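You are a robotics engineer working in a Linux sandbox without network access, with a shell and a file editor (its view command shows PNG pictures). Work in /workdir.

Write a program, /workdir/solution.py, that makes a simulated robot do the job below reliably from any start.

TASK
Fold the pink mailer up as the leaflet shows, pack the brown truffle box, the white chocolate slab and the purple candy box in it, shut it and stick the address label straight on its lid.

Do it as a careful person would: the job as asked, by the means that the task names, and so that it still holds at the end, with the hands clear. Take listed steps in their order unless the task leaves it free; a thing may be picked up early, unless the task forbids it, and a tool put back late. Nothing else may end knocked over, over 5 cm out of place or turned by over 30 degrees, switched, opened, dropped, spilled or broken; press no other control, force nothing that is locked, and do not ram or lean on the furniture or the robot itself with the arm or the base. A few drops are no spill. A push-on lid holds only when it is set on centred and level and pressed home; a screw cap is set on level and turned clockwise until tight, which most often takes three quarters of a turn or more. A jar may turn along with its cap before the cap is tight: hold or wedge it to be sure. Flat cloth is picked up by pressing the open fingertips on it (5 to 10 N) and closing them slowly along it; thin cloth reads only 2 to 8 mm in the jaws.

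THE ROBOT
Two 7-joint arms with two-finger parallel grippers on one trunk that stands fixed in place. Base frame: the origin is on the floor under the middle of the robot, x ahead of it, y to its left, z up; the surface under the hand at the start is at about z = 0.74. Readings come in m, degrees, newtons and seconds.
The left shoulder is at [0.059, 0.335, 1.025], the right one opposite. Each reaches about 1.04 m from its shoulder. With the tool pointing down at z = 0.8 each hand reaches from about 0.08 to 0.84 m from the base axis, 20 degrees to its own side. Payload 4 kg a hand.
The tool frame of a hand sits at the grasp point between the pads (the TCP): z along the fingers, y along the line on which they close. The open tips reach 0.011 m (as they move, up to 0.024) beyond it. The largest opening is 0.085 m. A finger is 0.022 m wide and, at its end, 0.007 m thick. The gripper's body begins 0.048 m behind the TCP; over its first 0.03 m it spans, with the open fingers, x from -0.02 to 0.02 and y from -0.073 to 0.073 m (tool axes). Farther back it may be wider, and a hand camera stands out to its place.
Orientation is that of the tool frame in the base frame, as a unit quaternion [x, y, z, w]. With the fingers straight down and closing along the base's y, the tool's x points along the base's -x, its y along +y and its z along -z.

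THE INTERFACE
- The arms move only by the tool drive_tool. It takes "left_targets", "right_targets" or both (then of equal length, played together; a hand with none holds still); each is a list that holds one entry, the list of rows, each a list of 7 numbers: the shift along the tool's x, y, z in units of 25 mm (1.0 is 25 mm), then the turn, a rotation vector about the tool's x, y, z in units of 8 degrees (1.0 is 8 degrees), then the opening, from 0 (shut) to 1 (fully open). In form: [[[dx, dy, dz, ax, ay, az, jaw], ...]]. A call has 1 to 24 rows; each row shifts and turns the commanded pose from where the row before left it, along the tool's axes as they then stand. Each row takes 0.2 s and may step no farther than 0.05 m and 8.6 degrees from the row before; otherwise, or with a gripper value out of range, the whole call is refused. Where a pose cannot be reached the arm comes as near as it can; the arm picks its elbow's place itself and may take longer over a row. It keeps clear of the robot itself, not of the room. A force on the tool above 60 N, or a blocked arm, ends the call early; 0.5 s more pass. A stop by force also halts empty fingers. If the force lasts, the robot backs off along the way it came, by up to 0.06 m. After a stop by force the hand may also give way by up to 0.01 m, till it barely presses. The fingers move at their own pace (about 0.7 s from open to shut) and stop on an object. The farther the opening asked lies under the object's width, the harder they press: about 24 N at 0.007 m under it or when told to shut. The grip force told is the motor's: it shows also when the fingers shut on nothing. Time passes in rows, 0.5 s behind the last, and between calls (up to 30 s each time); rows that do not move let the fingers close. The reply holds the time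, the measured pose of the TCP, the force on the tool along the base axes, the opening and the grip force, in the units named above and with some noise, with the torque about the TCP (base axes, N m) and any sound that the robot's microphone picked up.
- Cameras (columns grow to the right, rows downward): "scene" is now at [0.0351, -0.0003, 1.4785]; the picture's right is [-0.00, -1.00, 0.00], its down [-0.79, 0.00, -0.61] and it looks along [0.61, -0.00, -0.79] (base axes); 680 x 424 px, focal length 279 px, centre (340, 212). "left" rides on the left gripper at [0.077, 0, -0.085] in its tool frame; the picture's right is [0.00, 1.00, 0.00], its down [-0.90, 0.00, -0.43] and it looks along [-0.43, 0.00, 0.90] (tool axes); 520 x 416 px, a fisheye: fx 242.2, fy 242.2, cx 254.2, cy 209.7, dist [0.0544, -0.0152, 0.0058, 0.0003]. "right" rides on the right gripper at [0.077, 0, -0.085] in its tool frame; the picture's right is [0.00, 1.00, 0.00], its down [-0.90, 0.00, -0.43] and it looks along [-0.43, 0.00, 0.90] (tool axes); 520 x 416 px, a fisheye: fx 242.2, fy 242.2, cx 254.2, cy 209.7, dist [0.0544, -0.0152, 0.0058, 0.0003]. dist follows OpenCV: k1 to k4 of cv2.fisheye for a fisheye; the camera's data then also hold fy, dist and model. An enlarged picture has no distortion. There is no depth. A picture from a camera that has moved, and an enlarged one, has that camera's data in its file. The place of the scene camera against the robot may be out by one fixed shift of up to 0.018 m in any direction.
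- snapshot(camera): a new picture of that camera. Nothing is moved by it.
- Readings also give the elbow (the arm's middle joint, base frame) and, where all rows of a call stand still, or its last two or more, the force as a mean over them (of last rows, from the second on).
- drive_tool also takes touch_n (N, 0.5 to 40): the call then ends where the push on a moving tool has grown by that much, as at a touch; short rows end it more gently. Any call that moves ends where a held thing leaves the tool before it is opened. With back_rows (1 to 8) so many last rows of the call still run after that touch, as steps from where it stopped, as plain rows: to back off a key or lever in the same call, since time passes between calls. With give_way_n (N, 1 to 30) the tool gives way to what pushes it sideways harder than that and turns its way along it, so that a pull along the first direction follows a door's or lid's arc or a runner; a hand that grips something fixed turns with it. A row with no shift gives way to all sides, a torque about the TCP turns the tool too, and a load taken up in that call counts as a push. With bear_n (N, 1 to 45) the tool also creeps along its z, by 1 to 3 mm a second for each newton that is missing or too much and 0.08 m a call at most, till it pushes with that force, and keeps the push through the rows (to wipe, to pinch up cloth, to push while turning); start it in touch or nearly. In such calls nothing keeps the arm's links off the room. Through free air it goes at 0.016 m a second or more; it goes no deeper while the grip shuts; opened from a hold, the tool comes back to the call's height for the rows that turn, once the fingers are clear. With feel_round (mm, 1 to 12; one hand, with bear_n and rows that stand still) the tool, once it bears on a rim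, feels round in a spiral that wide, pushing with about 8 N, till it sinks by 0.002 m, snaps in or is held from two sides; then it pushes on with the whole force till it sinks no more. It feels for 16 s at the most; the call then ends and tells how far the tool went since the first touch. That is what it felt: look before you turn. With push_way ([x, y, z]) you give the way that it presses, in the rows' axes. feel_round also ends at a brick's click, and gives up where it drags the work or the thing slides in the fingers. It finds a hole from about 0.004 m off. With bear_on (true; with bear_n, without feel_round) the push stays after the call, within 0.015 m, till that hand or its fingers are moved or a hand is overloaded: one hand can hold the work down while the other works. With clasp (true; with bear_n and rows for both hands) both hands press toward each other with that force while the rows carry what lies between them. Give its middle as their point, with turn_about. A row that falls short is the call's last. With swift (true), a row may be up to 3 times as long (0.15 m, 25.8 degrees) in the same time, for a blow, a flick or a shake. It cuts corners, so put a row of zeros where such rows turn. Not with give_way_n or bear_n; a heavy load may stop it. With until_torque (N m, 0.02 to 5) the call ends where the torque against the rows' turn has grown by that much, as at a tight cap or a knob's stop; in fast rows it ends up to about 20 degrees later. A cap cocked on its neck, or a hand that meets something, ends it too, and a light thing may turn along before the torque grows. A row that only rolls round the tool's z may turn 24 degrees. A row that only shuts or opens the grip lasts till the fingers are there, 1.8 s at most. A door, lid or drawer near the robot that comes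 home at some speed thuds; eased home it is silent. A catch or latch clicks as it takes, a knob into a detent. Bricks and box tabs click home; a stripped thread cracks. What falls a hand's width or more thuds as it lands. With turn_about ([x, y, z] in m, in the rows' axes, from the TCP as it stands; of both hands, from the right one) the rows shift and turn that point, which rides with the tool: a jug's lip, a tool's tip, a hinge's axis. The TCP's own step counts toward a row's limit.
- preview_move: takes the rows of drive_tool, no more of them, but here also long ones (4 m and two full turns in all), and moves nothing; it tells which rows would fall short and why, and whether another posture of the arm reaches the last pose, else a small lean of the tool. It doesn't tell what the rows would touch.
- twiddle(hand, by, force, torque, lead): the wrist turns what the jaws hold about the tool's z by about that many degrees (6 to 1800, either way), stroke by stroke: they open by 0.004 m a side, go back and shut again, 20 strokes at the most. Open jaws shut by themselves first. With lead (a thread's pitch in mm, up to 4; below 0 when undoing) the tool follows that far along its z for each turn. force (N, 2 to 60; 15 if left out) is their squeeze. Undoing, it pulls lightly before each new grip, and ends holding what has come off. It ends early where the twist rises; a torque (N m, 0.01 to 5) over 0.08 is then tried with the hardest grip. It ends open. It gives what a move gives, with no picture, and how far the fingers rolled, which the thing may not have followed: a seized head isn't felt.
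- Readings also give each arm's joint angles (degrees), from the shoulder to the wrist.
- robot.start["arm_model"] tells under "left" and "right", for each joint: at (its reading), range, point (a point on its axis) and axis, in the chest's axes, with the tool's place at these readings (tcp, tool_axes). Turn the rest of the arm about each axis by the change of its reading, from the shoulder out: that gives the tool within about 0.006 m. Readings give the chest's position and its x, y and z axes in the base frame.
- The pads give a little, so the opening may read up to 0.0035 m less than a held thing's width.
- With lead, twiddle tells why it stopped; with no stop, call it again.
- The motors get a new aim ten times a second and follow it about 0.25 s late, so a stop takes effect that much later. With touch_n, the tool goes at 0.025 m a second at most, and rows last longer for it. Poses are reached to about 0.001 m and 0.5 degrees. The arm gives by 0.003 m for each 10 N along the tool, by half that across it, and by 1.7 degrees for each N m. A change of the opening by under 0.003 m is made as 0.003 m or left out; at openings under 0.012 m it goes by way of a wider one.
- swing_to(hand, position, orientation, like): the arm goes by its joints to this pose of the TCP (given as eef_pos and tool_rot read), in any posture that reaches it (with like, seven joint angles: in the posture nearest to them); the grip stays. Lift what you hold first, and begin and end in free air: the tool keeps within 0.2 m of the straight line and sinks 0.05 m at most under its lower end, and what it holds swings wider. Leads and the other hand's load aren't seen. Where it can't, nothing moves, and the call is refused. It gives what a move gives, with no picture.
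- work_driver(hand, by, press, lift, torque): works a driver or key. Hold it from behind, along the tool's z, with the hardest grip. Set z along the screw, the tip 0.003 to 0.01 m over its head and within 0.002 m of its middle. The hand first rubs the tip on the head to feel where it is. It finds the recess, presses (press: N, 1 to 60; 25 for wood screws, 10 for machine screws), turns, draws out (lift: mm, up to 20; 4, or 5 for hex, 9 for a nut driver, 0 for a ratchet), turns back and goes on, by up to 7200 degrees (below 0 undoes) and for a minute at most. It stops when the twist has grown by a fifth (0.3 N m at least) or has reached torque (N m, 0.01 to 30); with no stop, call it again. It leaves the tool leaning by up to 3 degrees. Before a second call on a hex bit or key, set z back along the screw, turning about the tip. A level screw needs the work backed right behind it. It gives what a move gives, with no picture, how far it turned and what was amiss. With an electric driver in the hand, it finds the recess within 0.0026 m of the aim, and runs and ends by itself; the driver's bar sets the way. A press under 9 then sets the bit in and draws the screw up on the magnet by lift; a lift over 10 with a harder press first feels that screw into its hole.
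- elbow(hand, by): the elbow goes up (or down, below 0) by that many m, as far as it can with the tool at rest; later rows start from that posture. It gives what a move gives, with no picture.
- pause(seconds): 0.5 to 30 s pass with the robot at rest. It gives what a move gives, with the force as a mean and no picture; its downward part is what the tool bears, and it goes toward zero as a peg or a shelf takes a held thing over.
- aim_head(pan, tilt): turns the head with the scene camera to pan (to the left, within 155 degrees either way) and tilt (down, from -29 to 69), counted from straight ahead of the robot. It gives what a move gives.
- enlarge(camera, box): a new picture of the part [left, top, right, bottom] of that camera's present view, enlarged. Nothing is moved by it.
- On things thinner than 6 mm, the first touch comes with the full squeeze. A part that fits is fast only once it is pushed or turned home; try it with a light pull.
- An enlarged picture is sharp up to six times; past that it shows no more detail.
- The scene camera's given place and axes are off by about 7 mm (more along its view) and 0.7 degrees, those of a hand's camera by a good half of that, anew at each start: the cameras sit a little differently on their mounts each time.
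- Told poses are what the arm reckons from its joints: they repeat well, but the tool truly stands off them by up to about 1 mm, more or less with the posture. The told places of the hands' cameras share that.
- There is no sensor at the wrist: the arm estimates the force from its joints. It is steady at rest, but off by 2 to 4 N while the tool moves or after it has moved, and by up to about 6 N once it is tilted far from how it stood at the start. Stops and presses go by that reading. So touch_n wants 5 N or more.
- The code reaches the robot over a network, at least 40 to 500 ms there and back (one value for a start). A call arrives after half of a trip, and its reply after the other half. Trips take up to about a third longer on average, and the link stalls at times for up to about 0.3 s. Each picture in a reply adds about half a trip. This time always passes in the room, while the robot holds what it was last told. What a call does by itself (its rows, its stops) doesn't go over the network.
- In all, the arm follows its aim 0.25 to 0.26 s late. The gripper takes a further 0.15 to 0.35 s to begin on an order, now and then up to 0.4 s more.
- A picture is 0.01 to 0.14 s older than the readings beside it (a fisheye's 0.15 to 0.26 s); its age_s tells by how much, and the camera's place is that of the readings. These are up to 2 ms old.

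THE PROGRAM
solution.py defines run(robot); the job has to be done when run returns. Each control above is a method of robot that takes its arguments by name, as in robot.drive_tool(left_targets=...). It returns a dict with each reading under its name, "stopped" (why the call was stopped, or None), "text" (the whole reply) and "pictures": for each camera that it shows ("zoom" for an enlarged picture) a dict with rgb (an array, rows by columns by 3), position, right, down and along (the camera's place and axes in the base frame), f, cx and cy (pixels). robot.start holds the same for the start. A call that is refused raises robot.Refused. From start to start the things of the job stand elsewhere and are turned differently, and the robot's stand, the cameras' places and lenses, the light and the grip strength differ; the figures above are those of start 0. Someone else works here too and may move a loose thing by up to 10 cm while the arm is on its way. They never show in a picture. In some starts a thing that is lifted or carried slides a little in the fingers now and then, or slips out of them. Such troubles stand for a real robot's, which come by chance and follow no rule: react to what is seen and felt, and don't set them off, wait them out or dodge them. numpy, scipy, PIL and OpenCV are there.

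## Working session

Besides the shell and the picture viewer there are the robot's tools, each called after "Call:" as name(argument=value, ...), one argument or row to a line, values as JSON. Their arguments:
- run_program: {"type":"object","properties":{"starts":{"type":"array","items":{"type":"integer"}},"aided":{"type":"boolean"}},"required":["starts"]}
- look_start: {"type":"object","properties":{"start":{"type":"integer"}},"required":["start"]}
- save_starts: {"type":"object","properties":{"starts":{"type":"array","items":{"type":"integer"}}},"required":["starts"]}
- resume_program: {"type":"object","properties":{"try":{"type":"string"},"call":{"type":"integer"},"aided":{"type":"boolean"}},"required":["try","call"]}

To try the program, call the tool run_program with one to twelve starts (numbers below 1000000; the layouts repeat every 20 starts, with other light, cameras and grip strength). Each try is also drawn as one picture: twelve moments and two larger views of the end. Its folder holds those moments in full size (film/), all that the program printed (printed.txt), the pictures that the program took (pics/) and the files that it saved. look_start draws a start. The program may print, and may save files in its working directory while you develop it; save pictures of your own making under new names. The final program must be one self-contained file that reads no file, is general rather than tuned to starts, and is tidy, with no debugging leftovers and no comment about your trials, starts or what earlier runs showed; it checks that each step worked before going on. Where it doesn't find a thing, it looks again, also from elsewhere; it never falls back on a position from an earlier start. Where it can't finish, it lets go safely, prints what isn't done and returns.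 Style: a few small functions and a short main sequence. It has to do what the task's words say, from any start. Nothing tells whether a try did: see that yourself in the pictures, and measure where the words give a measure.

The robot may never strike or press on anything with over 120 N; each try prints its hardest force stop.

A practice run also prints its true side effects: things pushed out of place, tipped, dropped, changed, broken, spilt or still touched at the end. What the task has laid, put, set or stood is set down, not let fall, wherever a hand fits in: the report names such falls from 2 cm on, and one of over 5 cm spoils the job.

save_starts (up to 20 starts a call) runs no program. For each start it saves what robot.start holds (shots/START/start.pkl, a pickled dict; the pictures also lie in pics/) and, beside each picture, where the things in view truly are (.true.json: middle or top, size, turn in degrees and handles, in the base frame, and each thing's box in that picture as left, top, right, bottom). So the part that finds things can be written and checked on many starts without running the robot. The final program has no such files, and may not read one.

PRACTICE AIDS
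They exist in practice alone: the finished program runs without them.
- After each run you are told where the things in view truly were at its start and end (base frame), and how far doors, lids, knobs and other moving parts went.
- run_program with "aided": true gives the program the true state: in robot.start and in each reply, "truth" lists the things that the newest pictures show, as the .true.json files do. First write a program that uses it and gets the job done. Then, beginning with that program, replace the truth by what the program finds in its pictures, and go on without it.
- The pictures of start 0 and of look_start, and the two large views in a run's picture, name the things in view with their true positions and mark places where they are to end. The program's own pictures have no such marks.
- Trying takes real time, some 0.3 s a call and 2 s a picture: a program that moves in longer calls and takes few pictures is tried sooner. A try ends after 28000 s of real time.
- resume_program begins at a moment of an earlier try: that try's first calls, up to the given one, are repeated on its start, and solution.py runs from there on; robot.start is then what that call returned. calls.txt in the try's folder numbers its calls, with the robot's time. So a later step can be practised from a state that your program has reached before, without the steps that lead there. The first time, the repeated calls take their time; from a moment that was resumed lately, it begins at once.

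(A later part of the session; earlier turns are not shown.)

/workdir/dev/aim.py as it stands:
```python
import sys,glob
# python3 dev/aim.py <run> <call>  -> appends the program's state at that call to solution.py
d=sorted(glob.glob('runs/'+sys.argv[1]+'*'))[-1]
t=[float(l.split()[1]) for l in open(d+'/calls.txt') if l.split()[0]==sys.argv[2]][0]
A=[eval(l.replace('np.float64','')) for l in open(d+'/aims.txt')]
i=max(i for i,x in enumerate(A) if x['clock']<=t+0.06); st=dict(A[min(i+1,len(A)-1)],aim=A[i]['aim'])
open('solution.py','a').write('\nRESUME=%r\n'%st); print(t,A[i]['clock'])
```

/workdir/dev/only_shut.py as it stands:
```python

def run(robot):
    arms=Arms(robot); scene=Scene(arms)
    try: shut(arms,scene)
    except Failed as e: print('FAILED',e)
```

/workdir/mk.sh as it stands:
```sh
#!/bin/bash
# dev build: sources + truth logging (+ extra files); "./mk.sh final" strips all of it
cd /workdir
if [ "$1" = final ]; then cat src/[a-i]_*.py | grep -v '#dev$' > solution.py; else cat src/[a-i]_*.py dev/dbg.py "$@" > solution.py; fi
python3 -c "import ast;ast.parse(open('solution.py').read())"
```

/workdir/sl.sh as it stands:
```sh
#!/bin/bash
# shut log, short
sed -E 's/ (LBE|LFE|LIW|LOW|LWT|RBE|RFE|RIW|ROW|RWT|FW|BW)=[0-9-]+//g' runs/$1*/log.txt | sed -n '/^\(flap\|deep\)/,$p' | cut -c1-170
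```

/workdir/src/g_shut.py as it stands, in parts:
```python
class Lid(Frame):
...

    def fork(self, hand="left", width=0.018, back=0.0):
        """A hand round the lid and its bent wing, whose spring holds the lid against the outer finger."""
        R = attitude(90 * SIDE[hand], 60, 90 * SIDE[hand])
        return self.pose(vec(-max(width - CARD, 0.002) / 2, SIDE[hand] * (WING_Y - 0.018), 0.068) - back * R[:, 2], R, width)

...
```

```bash
cd /workdir; cat src/a_motion.py src/b_shape.py
```

```text
import re

import cv2
import numpy as np
from scipy.optimize import least_squares
from scipy.spatial.transform import Rotation

HANDS = ("left", "right")
DOWN = np.diag([-1.0, 1.0, -1.0])
TIP = 0.024                                   # shut fingertips beyond the TCP
OPEN = 0.085
SIDE = {"left": 1, "right": -1}
POSTURE = [-10, 25, -40, 85, 15, 80, 55]      # elbow up and out, wrist far from its stops
LOWEST_ROLL = {"left": -40.0, "right": -320.0}  # each wrist rolls through one turn from here


class Failed(Exception):
    """A step did not work and cannot be mended."""


def vec(*a):
    return np.array(a, float)


def unit(deg):
    return vec(np.cos(np.radians(deg)), np.sin(np.radians(deg)), 0)


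def polar(radius, deg):
    return radius * unit(deg)[:2]


def turn(axis, deg):
    return Rotation.from_rotvec(np.radians(deg) * np.asarray(axis, float)).as_matrix()


def rz(deg):
    return turn((0, 0, 1), deg)


def wrap(deg, period=360):
    return (deg + period / 2) % period - period / 2


def other(hand):
    return HANDS[hand == "left"]


def attitude(roll, lean=0.0, toward=0.0):
    """Tool pointing down, rolled about the vertical, its wrist then leant toward an azimuth."""
    return turn(unit(toward + 90), lean) @ rz(roll) @ DOWN


def split_attitude(hand, R):
    """The lean (rotation vector) and the roll of an attitude, in degrees."""
    axis = np.cross((0, 0, 1), -R[:, 2])
    lean = axis / (np.linalg.norm(axis) + 1e-12) * np.degrees(np.arccos(np.clip(-R[2, 2], -1, 1)))
    flat = turn(lean, -1) @ R @ DOWN
    low = LOWEST_ROLL[hand]
    return lean, (np.degrees(np.arctan2(flat[1, 0], flat[0, 0])) - low) % 360 + low


def finger_reach(width):
    """How far the fingertips reach beyond the TCP at an opening."""
    return float(np.interp(width, [0, .02, .034, .05, .065, .075, .085],
                           [.024, .0238, .023, .0208, .0176, .0147, .011]))


def shoulder(hand):
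    return vec(0.059, 0.335 * SIDE[hand], 1.025)


def strain(hand, wrist, near=0.29, far=0.69):
    """How far a wrist is from the span of distances to its shoulder in which the arm moves freely."""
    reach = np.linalg.norm(wrist - shoulder(hand))
    return max(near - reach, 0, reach - far)


def wrist_at(pose):
    return pose[0] - 0.334 * pose[1][:, 2]


def viewing(hand, point, roll, distance):
    """An easy pose from which a hand's camera sees a point at a distance, clear of the open fingers."""
    x, y, _ = shoulder(hand) - point
    attitudes = [attitude(roll, lean, np.degrees(np.arctan2(y, x))) for lean in sorted(range(-20, 41, 4), key=abs)]
    poses = [(point - R @ (distance * vec(-0.225, 0, 0.974) + (0.077, 0, -0.109)), R, None) for R in attitudes]
    return min(poses, key=lambda pose: strain(hand, wrist_at(pose), 0.47, 0.68))


def parked(hand):
    return vec(0.52, 0.40 * SIDE[hand], 0.97), attitude(135 * SIDE[hand]), None


def raised(pose, by):
    return (pose[0] + (0, 0, by), *pose[1:])


def stay(pose, seconds):
    return [pose] * round(seconds / 0.2)


def jaws(width, seconds=0.8):
    """Rows in which only the fingers move."""
    return stay((None, None, width), seconds)


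class Frame:
    """A level frame on the board; it turns poses given in it into base-frame poses."""

    def __init__(self, origin, yaw):
        self.origin, self.yaw, self.R = np.array(origin, float), yaw, rz(yaw)

    def point(self, *p):
        return self.origin + self.R @ vec(*p)

    def local(self, p):
        return (np.asarray(p) - self.origin) @ self.R

    def near(self, place, distance, angle):
        """Whether another place, seen from above, is within a distance and (either way round) an angle of this one."""
        return np.linalg.norm(self.local(place.origin)[:2]) < distance and abs(wrap(place.yaw - self.yaw, 180)) < angle

    def pose(self, p, R, width=None, spot=(0, 0, TIP)):
        """The pose that puts a spot of the tool (its shut tip, by default) at p."""
        R = self.R @ R
        return self.point(*p) + R @ (vec(0, 0, TIP) - spot), R, width


class Arms:
    """Moves the hands through poses (tip point, attitude, opening) and keeps the readings."""

    def __init__(self, robot):
        self.robot, self.read, self.aim, self.clicks = robot, {}, {}, 0
        self.note(robot.pause(seconds=0.5))
        for hand in HANDS:
            self.aim[hand] = (self.tip(hand), self.rot(hand), min(OPEN, self.width(hand)))

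    def note(self, reply):
        self.read.update(reply)
        self.clicks += reply["text"].count("click")
        return reply

    def rot(self, hand):
        return Rotation.from_quat(self.read[hand + "_tool_rot"]).as_matrix()

    def tip(self, hand):
        return self.read[hand + "_eef_pos"] + TIP * self.rot(hand)[:, 2]

    def width(self, hand):
        return self.read[hand + "_gripper_width"]

    def steps(self, hand, way, step, swing):
        out, (p, R, width) = [], self.aim[hand]
        for goal in way:
            p1, R1, width = (new if new is not None else old for new, old in zip(goal, (p, R, width)))
            (lean, roll), (lean1, roll1) = split_attitude(hand, R), split_attitude(hand, R1)
            angle = np.hypot(np.linalg.norm(lean1 - lean), roll1 - roll)
            n = int(np.ceil(max(np.linalg.norm(p1 - p) / step, angle / swing, 1) - 1e-6))
            for t in np.arange(1, n + 1) / n:
                out.append((p + t * (p1 - p),
                            turn(lean + t * (lean1 - lean), 1) @ rz(roll + t * (roll1 - roll)) @ DOWN, width))
            p, R = p1, R1
        return out

    def rows(self, hand, steps):
        out = []
        for p1, R1, width in steps:
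            p, R, _ = self.aim[hand]
            shift = R.T @ (p1 - TIP * R1[:, 2] - p + TIP * R[:, 2]) / 0.025
            spin = Rotation.from_matrix(R.T @ R1).as_rotvec(degrees=True) / 8
            out.append([float(x) for x in (*shift, *spin, width / OPEN)])
            self.aim[hand] = (p1, R1, width)
        return out

    def move(self, ways, step=0.04, carrying=False, **options):
        """Plays a list of poses for each hand named; tells whether they all ran to their end."""
        swing = 20 if options.get("swift") else 7.5
        plans = {hand: self.steps(hand, way, step, swing) for hand, way in ways.items()}
        count = max(map(len, plans.values()))
        plans = {hand: plan + plan[-1:] * (count - len(plan)) for hand, plan in plans.items()}
        for first in range(0, count, 24):
            targets = {hand + "_targets": [self.rows(hand, plan[first:first + 24])] for hand, plan in plans.items()}
            reply = self.note(self.robot.drive_tool(**targets, **options))
            halted = [h for h in HANDS if reply["stopped"] or h + " hand out of reach" in reply["text"]]
            for hand in halted:
                self.aim[hand] = (self.tip(hand), self.rot(hand), self.aim[hand][2])
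            if "left the tool" in (reply["stopped"] or "") and not carrying:
                row = first + int(re.search(r"row (\d+)", reply["stopped"]).group(1)) - 1
                return self.move({hand: plan[row:] for hand, plan in plans.items()}, step, **options)
            if halted:
                return False
        return True

    def go(self, hand, *way, **options):
        return self.move({hand: way}, **options)

    def fly(self, ways):
        """Quick moves through free air."""
        return self.move({hand: [*way, way[-1]] for hand, way in ways.items()}, step=0.1, swift=True)

    def park(self, hand):
        """Swings a hand aside, its arm into the posture from which all later poses can be reached."""
        p, R, _ = parked(hand)
        try:
            self.note(self.robot.swing_to(hand=hand, position=(p - TIP * R[:, 2]).tolist(),
                                          orientation=Rotation.from_matrix(R).as_quat().tolist(), like=POSTURE))
            self.aim[hand] = (self.tip(hand), self.rot(hand), self.aim[hand][2])
        except self.robot.Refused:
            self.fly({hand: [parked(hand)]})

    def holds(self, hand, thickness):
        """Whether a hand's fingers have stopped on something this thick."""
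        return -max(0.0015, 0.1 * thickness) < self.width(hand) - thickness < 0.003

    def shifted(self, hand, by, width=None):
        return self.aim[hand][0] + by, None, width

    def backed(self, hand, by, width=None):
        """The present pose, drawn back along the fingers."""
        return self.shifted(hand, -by * self.aim[hand][1][:, 2], width)


# The mailer's frame: origin under the middle of its floor, x toward the lid, y to the left.
CARD = 0.003
HALF_X, HALF_Y = 0.0565, 0.093        # hinges round the floor
WALL, BACK, LID, FLAP = 0.0625, 0.0635, 0.109, 0.056
OUTER, RIM, INNER = 0.063, 0.007, 0.061
EAR_Y, WING_Y = 0.090, 0.082
HEIGHT = 0.0668                       # of the shut mailer
DOUBLE = 0.010                        # thickness of a finished side wall
BOARD = (0.46, 0.8, 0.008)


def outline(*corners):
    """Points all along the edges of a polygon."""
    corners = np.array(corners, float)
    points = np.vstack([np.linspace(a, b, int(np.linalg.norm(b - a) / 0.006) + 1, endpoint=False)
                        for a, b in zip(corners, np.roll(corners, -1, 0))])
    return np.c_[points, np.zeros(len(points))]


def mirrored(*half):
    return outline(*half, *[(x, -y) for x, y in half[::-1] if y])


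def blank_panels():
    """Each panel's parent, its hinge's place and outward direction on that parent, and its outline."""
    panels = {"floor": (None, (0, 0), 0, mirrored((-HALF_X, HALF_Y), (HALF_X, HALF_Y))),
              "front": ("floor", (-HALF_X, 0), 180, mirrored((0, EAR_Y), (WALL, EAR_Y), (WALL, 0.01), (WALL - 0.007, 0.007), (WALL - 0.01, 0))),
              "back": ("floor", (HALF_X, 0), 0, mirrored((0, EAR_Y), (BACK, EAR_Y))),
              "lid": ("back", (BACK, 0), 0, mirrored((0, WING_Y), (LID, WING_Y))),
              "flap": ("lid", (LID, 0), 0, mirrored((0, 0.078), (0.034, 0.078), (0.049, 0.0715), (FLAP, 0.057)))}
    ear = vec((0, 0.0025), (0.051, 0.0025), (0.051, 0.044), (0.028, 0.058), (0, 0.06))
    wing = vec((0, 0.001), (0.018, 0.008), (0.035, 0.022), (0.053, 0.048), (0.053, 0.084), (0, 0.102))
    for hand, side in SIDE.items():
        panels.update({hand + " front ear": ("front", (0, -side * EAR_Y), -90 * side, outline(*ear * (1, side))),
                       hand + " back ear": ("back", (0, side * EAR_Y), 90 * side, outline(*ear * (1, -side))),
                       hand + " wing": ("lid", (0, side * WING_Y), 90 * side, outline(*wing * (1, -side))),
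                       hand + " outer": ("floor", (0, side * HALF_Y), 90 * side, mirrored((0, HALF_X), (OUTER, HALF_X))),
                       hand + " rim": (hand + " outer", (OUTER, 0), 0, mirrored((0, 0.054), (RIM, 0.054))),
                       hand + " inner": (hand + " rim", (RIM, 0), 0, mirrored((0, 0.053), (INNER, 0.0515)))})
    return panels


PANELS = blank_panels()


def faces(box, folds, eye):
    """The outlines of the panels' faces that are turned toward an eye, for angles of the creases."""
    places, out = {None: (box.point(0, 0, CARD / 2), box.R)}, []
    for name, (parent, (x, y), outward, points) in PANELS.items():
        p, R = places[parent]
        (c, s, _), (cf, sf, _) = unit(outward), unit(folds.get(name, 0))
        p, R = places[name] = p + R @ (x, y, 0), R @ vec((c * cf, -s, -c * sf), (s * cf, c, -s * sf), (sf, 0, cf))
        out.append(p + points @ R.T + R[:, 2] * np.copysign(CARD / 2, (eye - p) @ R[:, 2]))
    return out
```

```bash
cd /workdir; cat src/d_scene.py src/h_label.py src/i_main.py; cat dev/dbg.py
```

```text
MAILER, LABEL = "pink mailer", "address label"
TRUFFLES, SLAB, CANDY = "brown truffle box", "white chocolate slab", "purple candy box"
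ITEMS = {TRUFFLES: (0.09, 0.04, 0.019), SLAB: (0.085, 0.04, 0.016), CANDY: (0.06, 0.042, 0.019)}
FEEDER_TOP = 0.0755

# What is printed on the things' tops: the half size (mm) and colour of the ground, then rectangles and their colours.
PAPER = (205, 190, 178)
PRINTS = {TRUFFLES: ((42, 17), (100, 64, 50), ((22, -20, 33, 20), (230, 180, 75)), ((-16, 5, -5, 14), (215, 165, 72)),
                     ((-37, -12, 16, -4), (155, 112, 60))),
          SLAB: ((26, 18), (228, 208, 155), ((-14, -22, 14, 22), (85, 165, 145)), ((-8, 0, 8, 8), (235, 238, 230)),
                 ((-4, -6, 4, 2), (235, 238, 230))),
          CANDY: ((27, 18), (172, 122, 202), ((14, -21, 22, 21), (230, 220, 215)), ((-12, 5, -2, 14), (225, 212, 214)),
                  ((-25, -12, 10, -4), (200, 170, 208))),
          LABEL: ((24, 34), PAPER, ((-23.5, -33.5, 23.5, 33.5), (185, 95, 90)), ((-21.5, -31.5, 21.5, 31.5), PAPER),
                  ((-7, -26, 0, -11), (180, 55, 55)), ((-11, -22, -5, -15), (180, 55, 55)), ((12, -26, 17, 28), (195, 140, 130)))}

# Where a hand looks from when it misses a thing: ahead of that thing's last place, out to its own side, and its roll.
VANTAGES = [(0, 0.14, 20), (0, 0.16, 170), (-0.1, 0.22, 90), (0.1, 0.26, 130)]


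class Scene:
    """What the hands' cameras have shown: the board, the places of the things and the angles of the mailer's creases."""

    def __init__(self, arms):
        self.arms, self.mounts = arms, {hand: np.zeros(6) for hand in HANDS}
        self.board, self.places = Frame((0.53, -0.03, 0.74 + BOARD[2]), 0), {}
        self.folds, self.angles, self.latest = {}, {}, None

    @property
    def box(self):
        return self.places[MAILER]

    @property
    def top(self):
        return self.board.origin[2]

    @property
    def middle(self):
        """Where the folded mailer stands while it is packed and shut."""
        return Frame((0.47, self.board.origin[1], self.top), 0)

    def view(self, hand):
        self.latest = View(self.arms.note(self.arms.robot.snapshot(camera=hand))["pictures"][hand], self.mounts[hand])
        return self.latest

    def aloft(self, pose):
        """A pose lifted clear of the raised lid."""
        return raised(pose, max(0, self.top + 0.26 - pose[0][2]))

    def in_box(self, point):
        return MAILER in self.places and (abs(self.box.local(point))[:2] < (HALF_X, HALF_Y)).all()

    def packed(self):
        return [name for name in ITEMS if self.in_box(self.places[name].origin)]

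    def off_board(self, point):
        return (abs(self.board.local(point))[:2] - vec(*BOARD[:2]) / 2).max()

    def spot_mailer(self, view):
        def guesses():
            yield from [self.box] if MAILER in self.places else []
            yield from search_mailer(view, self.board, self.folds)[:3]
        for guess in guesses():
            box, angles, share = fit_mailer([view], Frame((*guess.origin[:2], self.top), guess.yaw), self.folds,
                                            None if view.calibrated else np.zeros(6))
            self.share = share  #dev
            if share > 0.5:
                self.angles = angles
                return box

    def spot_print(self, view, name):
        height = ITEMS[name][2] if name in ITEMS else FEEDER_TOP
        z = self.top + height
        mm = 1000 * (view.eye[2] - z)
        plane = Frame(view.ground((view.pic["cx"], view.pic["cy"]), z), 0)
        _, place = match_print(view, PRINTS[name], plane, range(0, 360, 12), 1.2 * mm, mm / 140)
        z += CARD if self.in_box(place.origin) else -BOARD[2] * (self.off_board(place.origin) > 0.015)
        score, place = match_print(view, PRINTS[name], Frame(view.ground(view.pixels(place.origin), z), place.yaw))
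        self.share = score  #dev
        if score > 0.5:
            return Frame(place.origin - (0, 0, height * (name in ITEMS)), place.yaw)

    def spot(self, view, name):
        """Notes where a view shows a thing; tells whether it does."""
        place = self.spot_mailer(view) if name == MAILER else self.spot_print(view, name)
        if place:
            last = self.places[name].yaw if name in self.places else 90 * (name == MAILER)
            self.places[name] = Frame(place.origin, last + wrap(place.yaw - last, 180 if name in ITEMS else 360))
        return place is not None

    def seek(self, hand, name):
        """Looks for a thing from high up and from several sides."""
        side, (x, y, z) = SIDE[hand], self.places.get(name, self.board).origin
        for ahead, out, roll in VANTAGES:
            target = vec(np.clip(x + ahead, 0.4, 0.7), np.clip(side * y + out, 0, 0.5) * side, z)
            self.arms.fly({hand: [self.aloft(self.arms.aim[hand]), viewing(hand, target, roll * side, 0.36)]})
            if self.spot(self.view(hand), name):
                return self.places[name]
        raise Failed(f"the {name} is not to be seen")

    def approach(self, hand, name, hover, *via):
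        """Flies the hands to their poses over a thing, which one of them then finds; follows it if it has moved."""
        poses = hover(self.places[name])
        self.arms.fly({each: [*via * (each == hand), pose] for each, pose in poses.items()})
        seen = self.spot(self.view(hand), name)
        if not seen:
            self.seek(hand, name)
        new = hover(self.places[name])
        if not seen or np.linalg.norm(new[hand][0] - poses[hand][0]) > 0.03:
            self.arms.fly({each: [self.aloft(self.arms.aim[each]), self.aloft(pose), pose] for each, pose in new.items()})
            self.spot(self.view(hand), name)
        return self.places[name]

    def feel_top(self):
        """Touches the mailer's floor, which tells the height of the board."""
        def finger(z):
            return self.box.point(0, 0, z), attitude(20), 0
        self.arms.fly({"left": [finger(0.1), finger(0.025)]})
        if self.arms.go("left", finger(-0.02), touch_n=7):
            raise Failed("the board is not to be felt")
        self.arms.out("touch", (self.arms.tip("left")[2] - CARD - 0.748) * 1000, self.arms.read["left_contact_force"])  #dev
        self.board = Frame((*self.board.origin[:2], self.arms.tip("left")[2] - CARD), 0)
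        self.arms.fly({"left": [finger(0.15)]})

    def two_views(self, hand):
        """Two views of the flat mailer from opposite sides, and from different heights."""
        side = SIDE[hand]
        self.arms.fly({other(hand): [parked(other(hand))], hand: [viewing(hand, self.board.origin, 180 * side, 0.38)]})
        wide = self.view(hand)
        self.board = find_board([wide], self.top)
        if not self.spot(wide, MAILER):
            self.seek(hand, MAILER)
        self.arms.fly({hand: [viewing(hand, self.box.point(0.06, 0, 0), 20 * side, 0.28)]})
        return [wide, self.view(hand)]

    def calibrate(self, hand, views):
        """Finds how a hand's camera sits on its mount; tells whether the views agree."""
        box, _, share = fit_mailer(views, Frame((*self.box.origin[:2], self.top), self.box.yaw), {}, self.mounts[hand])
        self.arms.out("mount", hand, self.mounts[hand] * (1000, 1000, 1000, 1, 1, 1), share)  #dev
        if share > 0.7:
            self.places[MAILER] = box
        else:
            self.mounts[hand][:] = 0
        return share > 0.7

    def survey(self):
        views = {}
        for hand in HANDS:
            self.arms.park(hand)
            views[hand] = self.view(hand)
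        for hand in HANDS:
            pair = self.two_views(hand)
            if hand == "left":
                self.feel_top()
            if not (self.calibrate(hand, pair) or self.calibrate(hand, pair := self.two_views(hand))):
                raise Failed("the mailer does not show clearly")
            views[hand].remount(self.mounts[hand])
            for name in ITEMS if hand == "left" else [LABEL]:
                if not any(self.spot(view, name) for view in (views[hand], *pair)):
                    self.seek(hand, name)
        self.arms.fly({"right": [parked("right")]})

    def footprint(self, name):
        """Points along the edges of an item."""
        x, y, _ = vec(*ITEMS[name]) / 2
        return self.places[name].origin + mirrored((-x, y), (x, y)) @ self.places[name].R.T

    def footprints(self, but):
        return np.vstack([self.footprint(name) for name in ITEMS if name != but])

    def obstacles(self):
        """Points on the things that stand about: the leaflet behind the board, the feeder and the loose items."""
        points = [self.board.point(BOARD[0] / 2 + 0.03, y, 0) for y in np.arange(-0.3, 0.3, 0.03)]
        points += [self.places[LABEL].point(*p) for p in mirrored((-0.005, 0.063), (0.121, 0.063))[::3]]
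        return np.vstack([points, *[self.footprint(name)[::2] for name in ITEMS if name not in self.packed()]])


LABEL_SPOT = (0.002, -0.018, HEIGHT)
HOVER, DROOP, SAG = 0.045, 0.008, 15  # the pinch over the lid; the held label's middle under the pinch, and its slope


def label_grip(label, pitch, width, back=0.0, up=0.0):
    """The right hand on the label's near right corner, reaching in from the right."""
    R = attitude(-190, 90 - pitch, -100)
    return label.pose(vec(-0.02, -0.024, up) - back * R[:, 2], R, width)


def take_label(arms, scene):
    """Pinches the end of the label that juts out of the feeder, and draws it up and off."""
    label = scene.approach("right", LABEL, lambda label: {"right": viewing("right", label.origin, -180, 0.2)})
    arms.fly({"right": [raised(label_grip(label, 50, 0.02, 0.05), 0.1), label_grip(label, 10, 0.02, 0.05)]})
    arms.ignore(LABEL)  #dev
    arms.go("right", label_grip(label, 10, 0.02, 0.02), label_grip(label, 10, 0.02), *stay(label_grip(label, 10, 0), 1.0))
    arms.label("pinched", label)  #dev
    arms.go("right", *[label_grip(Frame(label.point(-out, 0, up), label.yaw), 10, 0)
                       for out, up in ((0.003, 0.005), (0.01, 0.012), (0.02, 0.025), (0.03, 0.06))], step=0.006)
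    arms.label("off", label)  #dev


def label_over_lid(view, box, up=0.0, sag=0.0):
    """Where a view shows the label, at a height over the lid and sagging by an angle, if it does."""
    plane = Frame(box.point(*LABEL_SPOT) + (0, 0, up), box.yaw)
    plane.R = plane.R @ turn((1, 0, 0), -sag)
    score, label = match_print(view, PRINTS[LABEL], plane, range(-40, 41), 70)
    view.score = score  #dev
    if score > 0.55:
        return Frame((*label.origin[:2], box.origin[2] + HEIGHT), label.yaw)


def fetch_label(arms, scene):
    """Brings the label over the lid; gives the place to aim it at, allowing for how it sits in the fingers."""
    for attempt in range(3):
        take_label(arms, scene)
        scene.spot(scene.view("left"), MAILER)
        goal = Frame(scene.box.point(*LABEL_SPOT), scene.box.yaw)
        arms.expect("L")  #dev
        arms.go("right", label_grip(goal, 10, 0, 0, HOVER + 0.03), *stay(label_grip(goal, 10, 0, 0, HOVER), 0.6), step=0.03)
        arms.label("over", goal)  #dev
        label = label_over_lid(scene.view("left"), scene.box, HOVER - DROOP, SAG)
        arms.label("seen", label) if label else arms.out("label MISSED")  #dev
        if label and not label.near(goal, 0.007, 5):
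            return Frame(goal.point(*label.local(goal.origin)[:2], 0), 2 * goal.yaw - label.yaw)
        if label or arms.width("right") > 0.0002:
            return goal
        arms.fly({"right": [raised(label_grip(goal, 50, None, 0.08), 0.1), parked("right")]})
    raise Failed("the label cannot be got from the feeder")


def stick_label(arms, scene):
    """Lays the label on the lid, holds its free end down while the fingers let go, and rubs it on."""
    aim = fetch_label(arms, scene)
    goal = Frame(scene.box.point(*LABEL_SPOT), scene.box.yaw)

    def finger(x, y, z):
        return goal.pose((x, y, z), attitude(0, 22, 90), 0)
    arms.go("right", label_grip(aim, 28, 0, 0, 0.052), *[label_grip(aim, 28, 0, 0, up) for up in (0.03, 0.018, 0.009)], step=0.006)
    arms.label("laid", goal)  #dev
    arms.go("left", *stay(finger(0, 0.024, 0.06), 0.4), finger(0, 0.024, 0.012), finger(0, 0.024, -0.004))
    arms.label("pressed", goal)  #dev
    arms.go("right", *stay(label_grip(aim, 28, 0.008, 0, 0.012), 0.8),
            raised(label_grip(Frame(aim.point(0, -0.04, 0), aim.yaw), 28, None), 0.012), step=0.004)
    arms.label("left", goal)  #dev
    arms.fly({"right": [goal.pose((-0.02, -0.15, 0.08), attitude(-180, 40, -90)), parked("right")]})
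    arms.go("left", finger(0, -0.03, -0.004), *[finger(x, y, z) for x in (-0.015, 0.015) for y, z in
                                                ((-0.03, 0.01), (0.028, 0.01), (0.028, -0.004), (-0.03, -0.004))],
            finger(0.015, -0.03, 0.04), step=0.015)
    arms.label("wiped", goal)  #dev
    box = look_at_lid(scene)
    label = label_over_lid(scene.latest, box)
    arms.label("seen", label) if label else arms.out("label MISSED")  #dev
    arms.log("end")  #dev
    if not (label and label.near(Frame(box.point(*LABEL_SPOT), box.yaw), 0.02, 8)):
        raise Failed("the label is not seen straight on the lid")


def stand_clear(arms, scene):
    """Sets down what a hand still carries, lets go, and takes both hands up and aside."""
    for hand in HANDS:
        if arms.read[hand + "_gripper_force"] > 5 and arms.width(hand) > 0.025:
            arms.go(hand, arms.shifted(hand, (0, 0, -0.3)), touch_n=6, carrying=True)
        if scene.aloft(arms.aim[hand])[0][2] > arms.aim[hand][0][2] + 0.06:
            arms.go(hand, *jaws(min(OPEN, arms.width(hand) + 0.014)), arms.backed(hand, 0.06))
        arms.fly({hand: [scene.aloft(arms.aim[hand]), scene.aloft(parked(hand))]})


def run(robot):
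    arms = Arms(robot)
    scene = Scene(arms)
    steps = [("fold the mailer", fold_box), ("pack it", pack), ("shut it", shut), ("stick the label on", stick_label)]
    try:
        scene.survey()
        while steps:
            steps[0][1](arms, scene)
            steps.pop(0)
    except (Failed, robot.Refused) as trouble:
        print(f"Stopped: {trouble}. Not done: {', '.join(what for what, _ in steps)}.")
    stand_clear(arms, scene)

# ---------------- development helpers (truth) ----------------
import pickle, time, traceback
ZB=0.748; RESUME=None; FALLBACK=False
_Arms,_Scene=Arms,Scene
def _proj(c,P):
    d=np.asarray(P,float)-c['position']; z=d@c['along']
    return np.stack([c['cx']+c['f']*(d@c['right'])/z,c['cy']+c['f']*(d@c['down'])/z],-1)
def _key(n): return ''.join(w[0] for w in n.split()[2:]).upper()
class Arms(_Arms):
    def __init__(s,robot):
        s.T={}; s.now={}; s.fake=type(robot).__name__=='Fake'; s.ang={}; s.scene=None; s.calls=0; s.tr(robot.start); super().__init__(robot)
        if RESUME and not s.fake:
            for h,(p,q,w) in RESUME['aim'].items(): s.aim[h]=(vec(*p),Rotation.from_quat(q).as_matrix(),w)
    @property
    def box(s): return s.scene.places.get(MAILER,HOME)
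< truncated lines 296-333 >
...w,'R',F.local(s.tip('right'))*1000,np.round(s.force('right')),'w%.1f'%(s.width('right')*1000),'L',np.round(s.force('left')))
    def log(s,tag,hands=HANDS):
        o=['%-8s'%tag,'t%.0f'%s.read['clock']]
        for h in hands:
            if np.linalg.norm(s.tip(h)-s.box.origin)<0.3: o+=[h[0],'%.0f,%.0f,%.0f'%tuple(s.box.local(s.tip(h))*1000),'F%.0f,%.0f,%.0f'%tuple(s.force(h)@s.box.R),'w%.1f'%(s.width(h)*1000)]
        m=s.now.get(MAILER)
        if m: o+=['| d%.0f,%.0f,%.0f'%tuple(s.box.local(m['centre'])*1000),'y%.0f'%wrap(m['yaw']+90-s.box.yaw),'tilt%s'%m.get('tilt')]
        o+=[_key(n)+'=%.0f'%t['now'] for n,t in sorted(s.now.items()) if 'now' in t and (abs(t['now'])>3 or 'back wall' in n)]
        s.out(*[x for x in o if x!='tilt0'])
    def expect(s,skip='',**ang):
        s.ang={**s.ang,**ang}; s.skip=skip
        if s.fake: s.robot.expect(s.box,s.ang,skip.split())
    def expect_none(s,places,shape):
        s.out('way',[(*np.round(p.origin[:2],3).tolist(),round(p.yaw)) for p in places[::max(1,len(places)-1)]])
        if s.fake: s.robot.pan={}; s.robot.slide(places,shape)
    def sweep(s,angles,hand):
        if s.fake:
            for b in angles: s.expect('TF L BW' if b>200 else '',BW=b,L=0); s.robot.check('sweep%d'%b,[hand])
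            s.expect('TF L BW LLW RLW LBE RBE')
_find_board,_label_over_lid=find_board,label_over_lid
class _NoView:
    def remount(s,m): pass
class Scene(_Scene):
    def __init__(s,arms):
        global find_board,label_over_lid,true_grip
        super().__init__(arms); arms.scene=s; s.n=0; s.share=0
        if arms.fake:
            find_board=lambda v,z: Frame((*arms.T['parcel board']['centre'][:2],z),0)
            true_grip=lambda a,v,n,g: g
            label_over_lid=lambda v,box,*a: Frame(box.point(*LABEL_SPOT),box.yaw)
        elif RESUME and 'places' in RESUME:
            s.places={n:Frame(*f) for n,f in RESUME['places'].items()}; s.board=Frame(RESUME['board'],0); s.folds=RESUME['folds']; s.mounts={h:vec(*m) for h,m in RESUME['mounts'].items()}
    def view(s,hand):
        a=s.arms
        if a.fake: a.robot.snapshot(camera=hand); s.latest=_NoView(); return s.latest
        v=super().view(hand); s.n+=1; v.tag='%02d%s'%(s.n,hand[0])
        pickle.dump(dict(pic=v.pic,T=dict(a.T),now=a.now,hand=hand,folds=dict(s.folds),mount=s.mounts[hand].copy(),board=s.board.origin,clock=a.read['clock'],
                         where=[f.name for f in traceback.extract_stack()[-7:-1]],places={n:(f.origin,f.yaw) for n,f in s.places.items()},read={k:x for k,x in a.read.items() if k not in('pictures','truth')}),open(f'view_{v.tag}.pkl','wb'))
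        return v
    def truth(s,name):
        t=s.arms.T.get(name)
        if not t: return None
        z=s.top if name==MAILER else t['centre'][2]-t['size'][2]/2; yaw=t['yaw']+90*(name not in ITEMS)
        last=s.places[name].yaw if name in s.places else 90*(name==MAILER)
        return Frame((*t['centre'][:2],z),last+wrap(yaw-last,360 if name==MAILER else 180))
    def calibrate(s,hand,views):
        if s.arms.fake: return True
        ok=super().calibrate(hand,views); t=s.truth(MAILER)
        if t: s.arms.out('  calibrated',t.local(s.box.origin)*1000,float(s.box.yaw-t.yaw))
        return ok
    def spot(s,view,name):
        a=s.arms
        if a.fake:
            if name not in s.places or name==LABEL: s.places[name]=s.truth(name)
            s.angles={k:v[0] for k,v in s.folds.items()}; return True
        before=s.places.get(name); t0=time.process_time(); ok=super().spot(view,name); t=s.truth(name); o=['  see',view.tag,name.split()[1],'%.2f'%s.share if name==MAILER else '%.3f'%s.share,'%.1fs'%(time.process_time()-t0)]
        if not ok: o+=['MISSED']
        if t:
            e=lambda f:'%.1f,%.1f,%.1f'%(*t.local(f.origin)[:2]*1000,wrap(f.yaw-t.yaw,180))
            if ok: o+=['err',e(s.places[name])]
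            if before: o+=['was',e(before)]
            if ok and name==MAILER: o+=['%s=%.0f'%(k,v) for k,v in s.angles.items() if k in('front','back','lid') and s.folds[k][1]>1]
            if name not in a.now: o+=['(stale)']
            if FALLBACK and ok and name in a.now and np.linalg.norm(t.local(s.places[name].origin)[:2])>.007 and s.mounts['right'].any(): s.places[name]=t; o+=['FELL BACK']
        a.out(*o); return ok
```

```bash
cd /workdir; sed -i 's/def fork(self, hand="left", width=0.018, back=0.0)/def fork(self, hand="left", width=0.016, back=0.0)/' src/g_shut.py; grep -n "def fork" src/g_shut.py; ./mk.sh dev/only_shut.py; python3 dev/aim.py 052_start72 236; ls runs | tail -5; ./sl.sh 056
```

```text
27:    def fork(self, hand="left", width=0.016, back=0.0):
85:def fork_lid(arms, box):
498.4 498.3
052_start78
053_start72
054_start72
055_start72
056_start72
flap     t506 l 103,125,130 F-3,4,-1 w50.0 r 54,-0,193 F-1,-0,8 w2.9 | d2,1,1 y-0 TF=11
clamped  t510 l 58,62,132 F-4,2,8 w6.5 r 54,0,193 F-1,0,7 w3.2 | d2,2,1 y-0 LLW=172 TF=11
frest    t518 l 58,62,132 F-3,2,9 w6.5 r 43,42,212 F-1,2,-1 w0.0 | d2,2,1 y-0 LLW=172 TF=54
r112     t523 l 58,62,132 F-3,1,9 w6.5 r 22,-75,132 F-4,1,-2 w0.0 | d2,2,2 y-0 LLW=172 RLW=110 TF=54
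lowered  t526 l 7,64,110 F1,2,2 w6.5 r -18,-82,81 F0,0,-1 w0.0 | d2,3,1 y2 LLW=172 L=45 RLW=96 TF=54
at flap  t530 l 7,64,109 F1,1,2 w6.5 r -53,42,169 F-2,-0,-0 w0.0 | d2,3,1 y2 LLW=172 L=46 RLW=88 TF=54
forked   t532 l 3,64,105 F-0,2,1 w17.3 r -53,42,169 F-1,0,-0 w0.0 | d2,3,1 y2 LLW=151 L=45 RLW=88 TF=54
f40      t532 l 3,64,105 F-0,2,1 w17.3 r -53,43,144 F-1,0,0 w0.0 | d1,3,1 y2 LLW=151 L=46 RLW=88 TF=54
f55      t533 l 3,64,105 F-1,3,0 w17.3 r -57,43,132 F-1,1,1 w0.0 | d1,3,1 y2 LLW=151 L=46 RLW=88 TF=59
f70      t534 l 3,64,104 F-2,3,-1 w16.4 r -65,43,119 F-1,1,3 w0.0 | d1,3,1 y2 LLW=152 L=47 RLW=88 TF=74
f85      t535 l 3,64,104 F-3,3,-2 w16.4 r -63,43,111 F-2,0,3 w0.0 | d1,3,1 y2 LLW=153 L=47 RLW=88 TF=86
f100     t536 l 3,64,105 F-2,3,-1 w16.7 r -55,43,105 F-3,2,2 w0.0 | d3,3,1 y1 LLW=152 L=46 RLW=88 TF=99
f110     t536 l 4,64,105 F-0,3,0 w17.3 r -50,43,103 F-4,1,0 w0.0 | d3,3,1 y1 LLW=151 L=46 RLW=88 TF=108
f120     t538 l 3,64,105 F-2,2,-2 w20.0 r -43,42,103 F-3,-0,1 w0.0 | d4,3,1 y1 LLW=146 L=46 RLW=88 TF=118
f120     t538 l 3,64,105 F-2,2,-2 w20.0 r -43,42,103 F-3,-0,1 w0.0 | d4,3,1 y1 LLW=146 L=46 RLW=88 TF=118
in       t540 l -8,64,84 F-1,2,4 w16.0 r -57,42,77 F-3,-1,0 w0.0 | d4,3,1 y2 LLW=152 L=66 RLW=88 TF=109
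on top   t542 l -8,64,83 F-3,2,3 w15.7 r -25,-4,102 F-0,-0,1 w0.0 | d4,3,1 y2 LLW=154 L=68 RLW=88 TF=104
NOTE t543 stopped in row 4 (left hand): the held thing left the tool
out      t546 l -0,180,160 F-1,0,-0 w14.4 r -24,-5,103 F-0,0,1 w0.0 | d3,4,1 y2 LLW=103 L=67 RLW=88 TF=104
pressed  t550 l -0,180,160 F-1,0,-0 w14.4 r -32,-5,62 F-2,0,5 w0.0 | d3,4,1 y2 LLW=103 L=91 RLW=89 TF=88
  see 01l mailer 0.92 0.2s err 4.6,-0.8,0.2 was -3.0,-3.6,-1.9 lid=92
shut     t555 l 17,1,182 F-1,1,-1 w14.4 | d-5,1,1 y-0 LLW=103 L=91 RLW=89 TF=88
```

Call:
resume_program(
  try="052_start72",
  call=236,
  aided=true,
)

```text
start 72: the program ran to its end; ended at 564 s after 27 calls; force stops 0; side effects: none; picture: runs/057_start72/film.png
truly, at the start (base frame, m): pink mailer middle [0.415, 0.03, 0.749], turned -90.0 degrees; brown truffle box middle [0.351, 0.334, 0.757], turned -172.0 degrees; pink mailer inside top [0.419, 0.03, 0.751], turned -90.0 degrees; white chocolate slab middle [0.53, 0.333, 0.756], turned 127.0 degrees; purple candy box middle [0.631, 0.392, 0.757], turned -67.0 degrees; address label middle [0.463, -0.29, 0.824], turned -90.0 degrees; pink mailer front wall middle [0.327, 0.03, 0.749], turned to 0.0 degrees (shut 90.0, open 0.0); pink mailer right front ear middle [0.328, -0.085, 0.749], turned to -0.0 degrees (shut 90.0, open 0.0); pink mailer left inner wall middle [0.415, 0.224, 0.749], turned to -0.0 degrees (shut 90.0, open 0.0); pink mailer right outer wall middle [0.415, -0.095, 0.749], turned to 0.0 degrees (shut 90.0, open 0.0); pink mailer right wall top middle [0.415, -0.13, 0.749], turned to -0.0 degrees (shut 90.0, open 0.0); pink mailer left wall top middle [0.415, 0.19, 0.749], turned to -0.0 degrees (shut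 90.0, open 0.0); pink mailer back wall middle [0.503, 0.03, 0.749], turned to -0.0 degrees (shut 90.0, open 0.0); pink mailer right back ear middle [0.502, -0.085, 0.749], turned to 0.0 degrees (shut 90.0, open 0.0); pink mailer right inner wall middle [0.415, -0.164, 0.749], turned to -0.0 degrees (shut 90.0, open 0.0); parcel board middle [0.51, 0.03, 0.744], turned -90.0 degrees
truly, at the end (base frame, m): pink mailer inside top [0.472, 0.031, 0.751], turned -89.0 degrees; address label middle [0.464, -0.29, 0.823], turned -90.0 degrees; pink mailer lid middle [0.469, 0.031, 0.81], turned to 91.3 degrees (shut 90.0, open 0.0); pink mailer left wall top middle [0.466, 0.121, 0.813], turned to 87.3 degrees (shut 90.0, open 0.0); pink mailer right wall top middle [0.471, -0.059, 0.813], turned to 90.2 degrees (shut 90.0, open 0.0); pink mailer back wall middle [0.524, 0.032, 0.781], turned to 91.1 degrees (shut 90.0, open 0.0); pink mailer right lid wing middle [0.471, -0.051, 0.787], turned to 90.3 degrees (shut 90.0, open 0.0); pink mailer tuck flap middle [0.415, 0.03, 0.78], turned to 88.3 degrees (shut 90.0, open 0.0); pink mailer front wall middle [0.412, 0.029, 0.781], turned to 89.3 degrees (shut 90.0, open 0.0); pink mailer left inner wall middle [0.466, 0.117, 0.782], turned to 92.0 degrees (shut 90.0, open 0.0); pink mailer right inner wall middle [0.471, -0.055, 0.781], turned to 89.2 degrees (shut 90.0, open 0.0); pink mailer left outer wall middle [0.466, 0.124, 0.781], turned to 89.6 degrees (shut 90.0, open 0.0); pink mailer right outer wall middle [0.471, -0.063, 0.781], turned to 89.6 degrees (shut 90.0, open 0.0); parcel board middle [0.511, 0.03, 0.744], turned -90.0 degrees; label feeder middle [0.522, -0.29, 0.785], turned -90.0 degrees; pink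 t-shirt middle [0.666, -0.529, 0.772], its own corners (two of the hem, then the upper outer ends) [[0.67, -0.608, 0.741], [0.662, -0.536, 0.741], [0.764, -0.48, 0.741], [0.589, -0.584, 0.741]], the middle of its top edge [0.688, -0.445, 0.745], 20% lying open
truly, parts that move: pink mailer front wall turns from 90 (shut) to 0 (open) degrees: 0 at the start, 0 to 89.8 on the way, 89.3 at the end; pink mailer right front ear turns from 90 (shut) to 0 (open) degrees: -0 at the start, -0 to -0 on the way, -0 at the end; pink mailer left inner wall turns from 90 (shut) to 0 (open) degrees: -0 at the start, -0 to 92 on the way, 92 at the end; pink mailer right outer wall turns from 90 (shut) to 0 (open) degrees: 0 at the start, 0 to 89.6 on the way, 89.6 at the end; pink mailer right wall top turns from 90 (shut) to 0 (open) degrees: -0 at the start, -0 to 90.3 on the way, 90.2 at the end; pink mailer left wall top turns from 90 (shut) to 0 (open) degrees: -0 at the start, -0 to 87.4 on the way, 87.3 at the end; pink mailer back wall turns from 90 (shut) to 0 (open) degrees: -0 at the start, -0 to 91.2 on the way, 91.1 at the end; pink mailer right back ear turns from 90 (shut) to 0 (open) degrees: 0 at the start, 0 to 0 on the way, 0 at the end
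```

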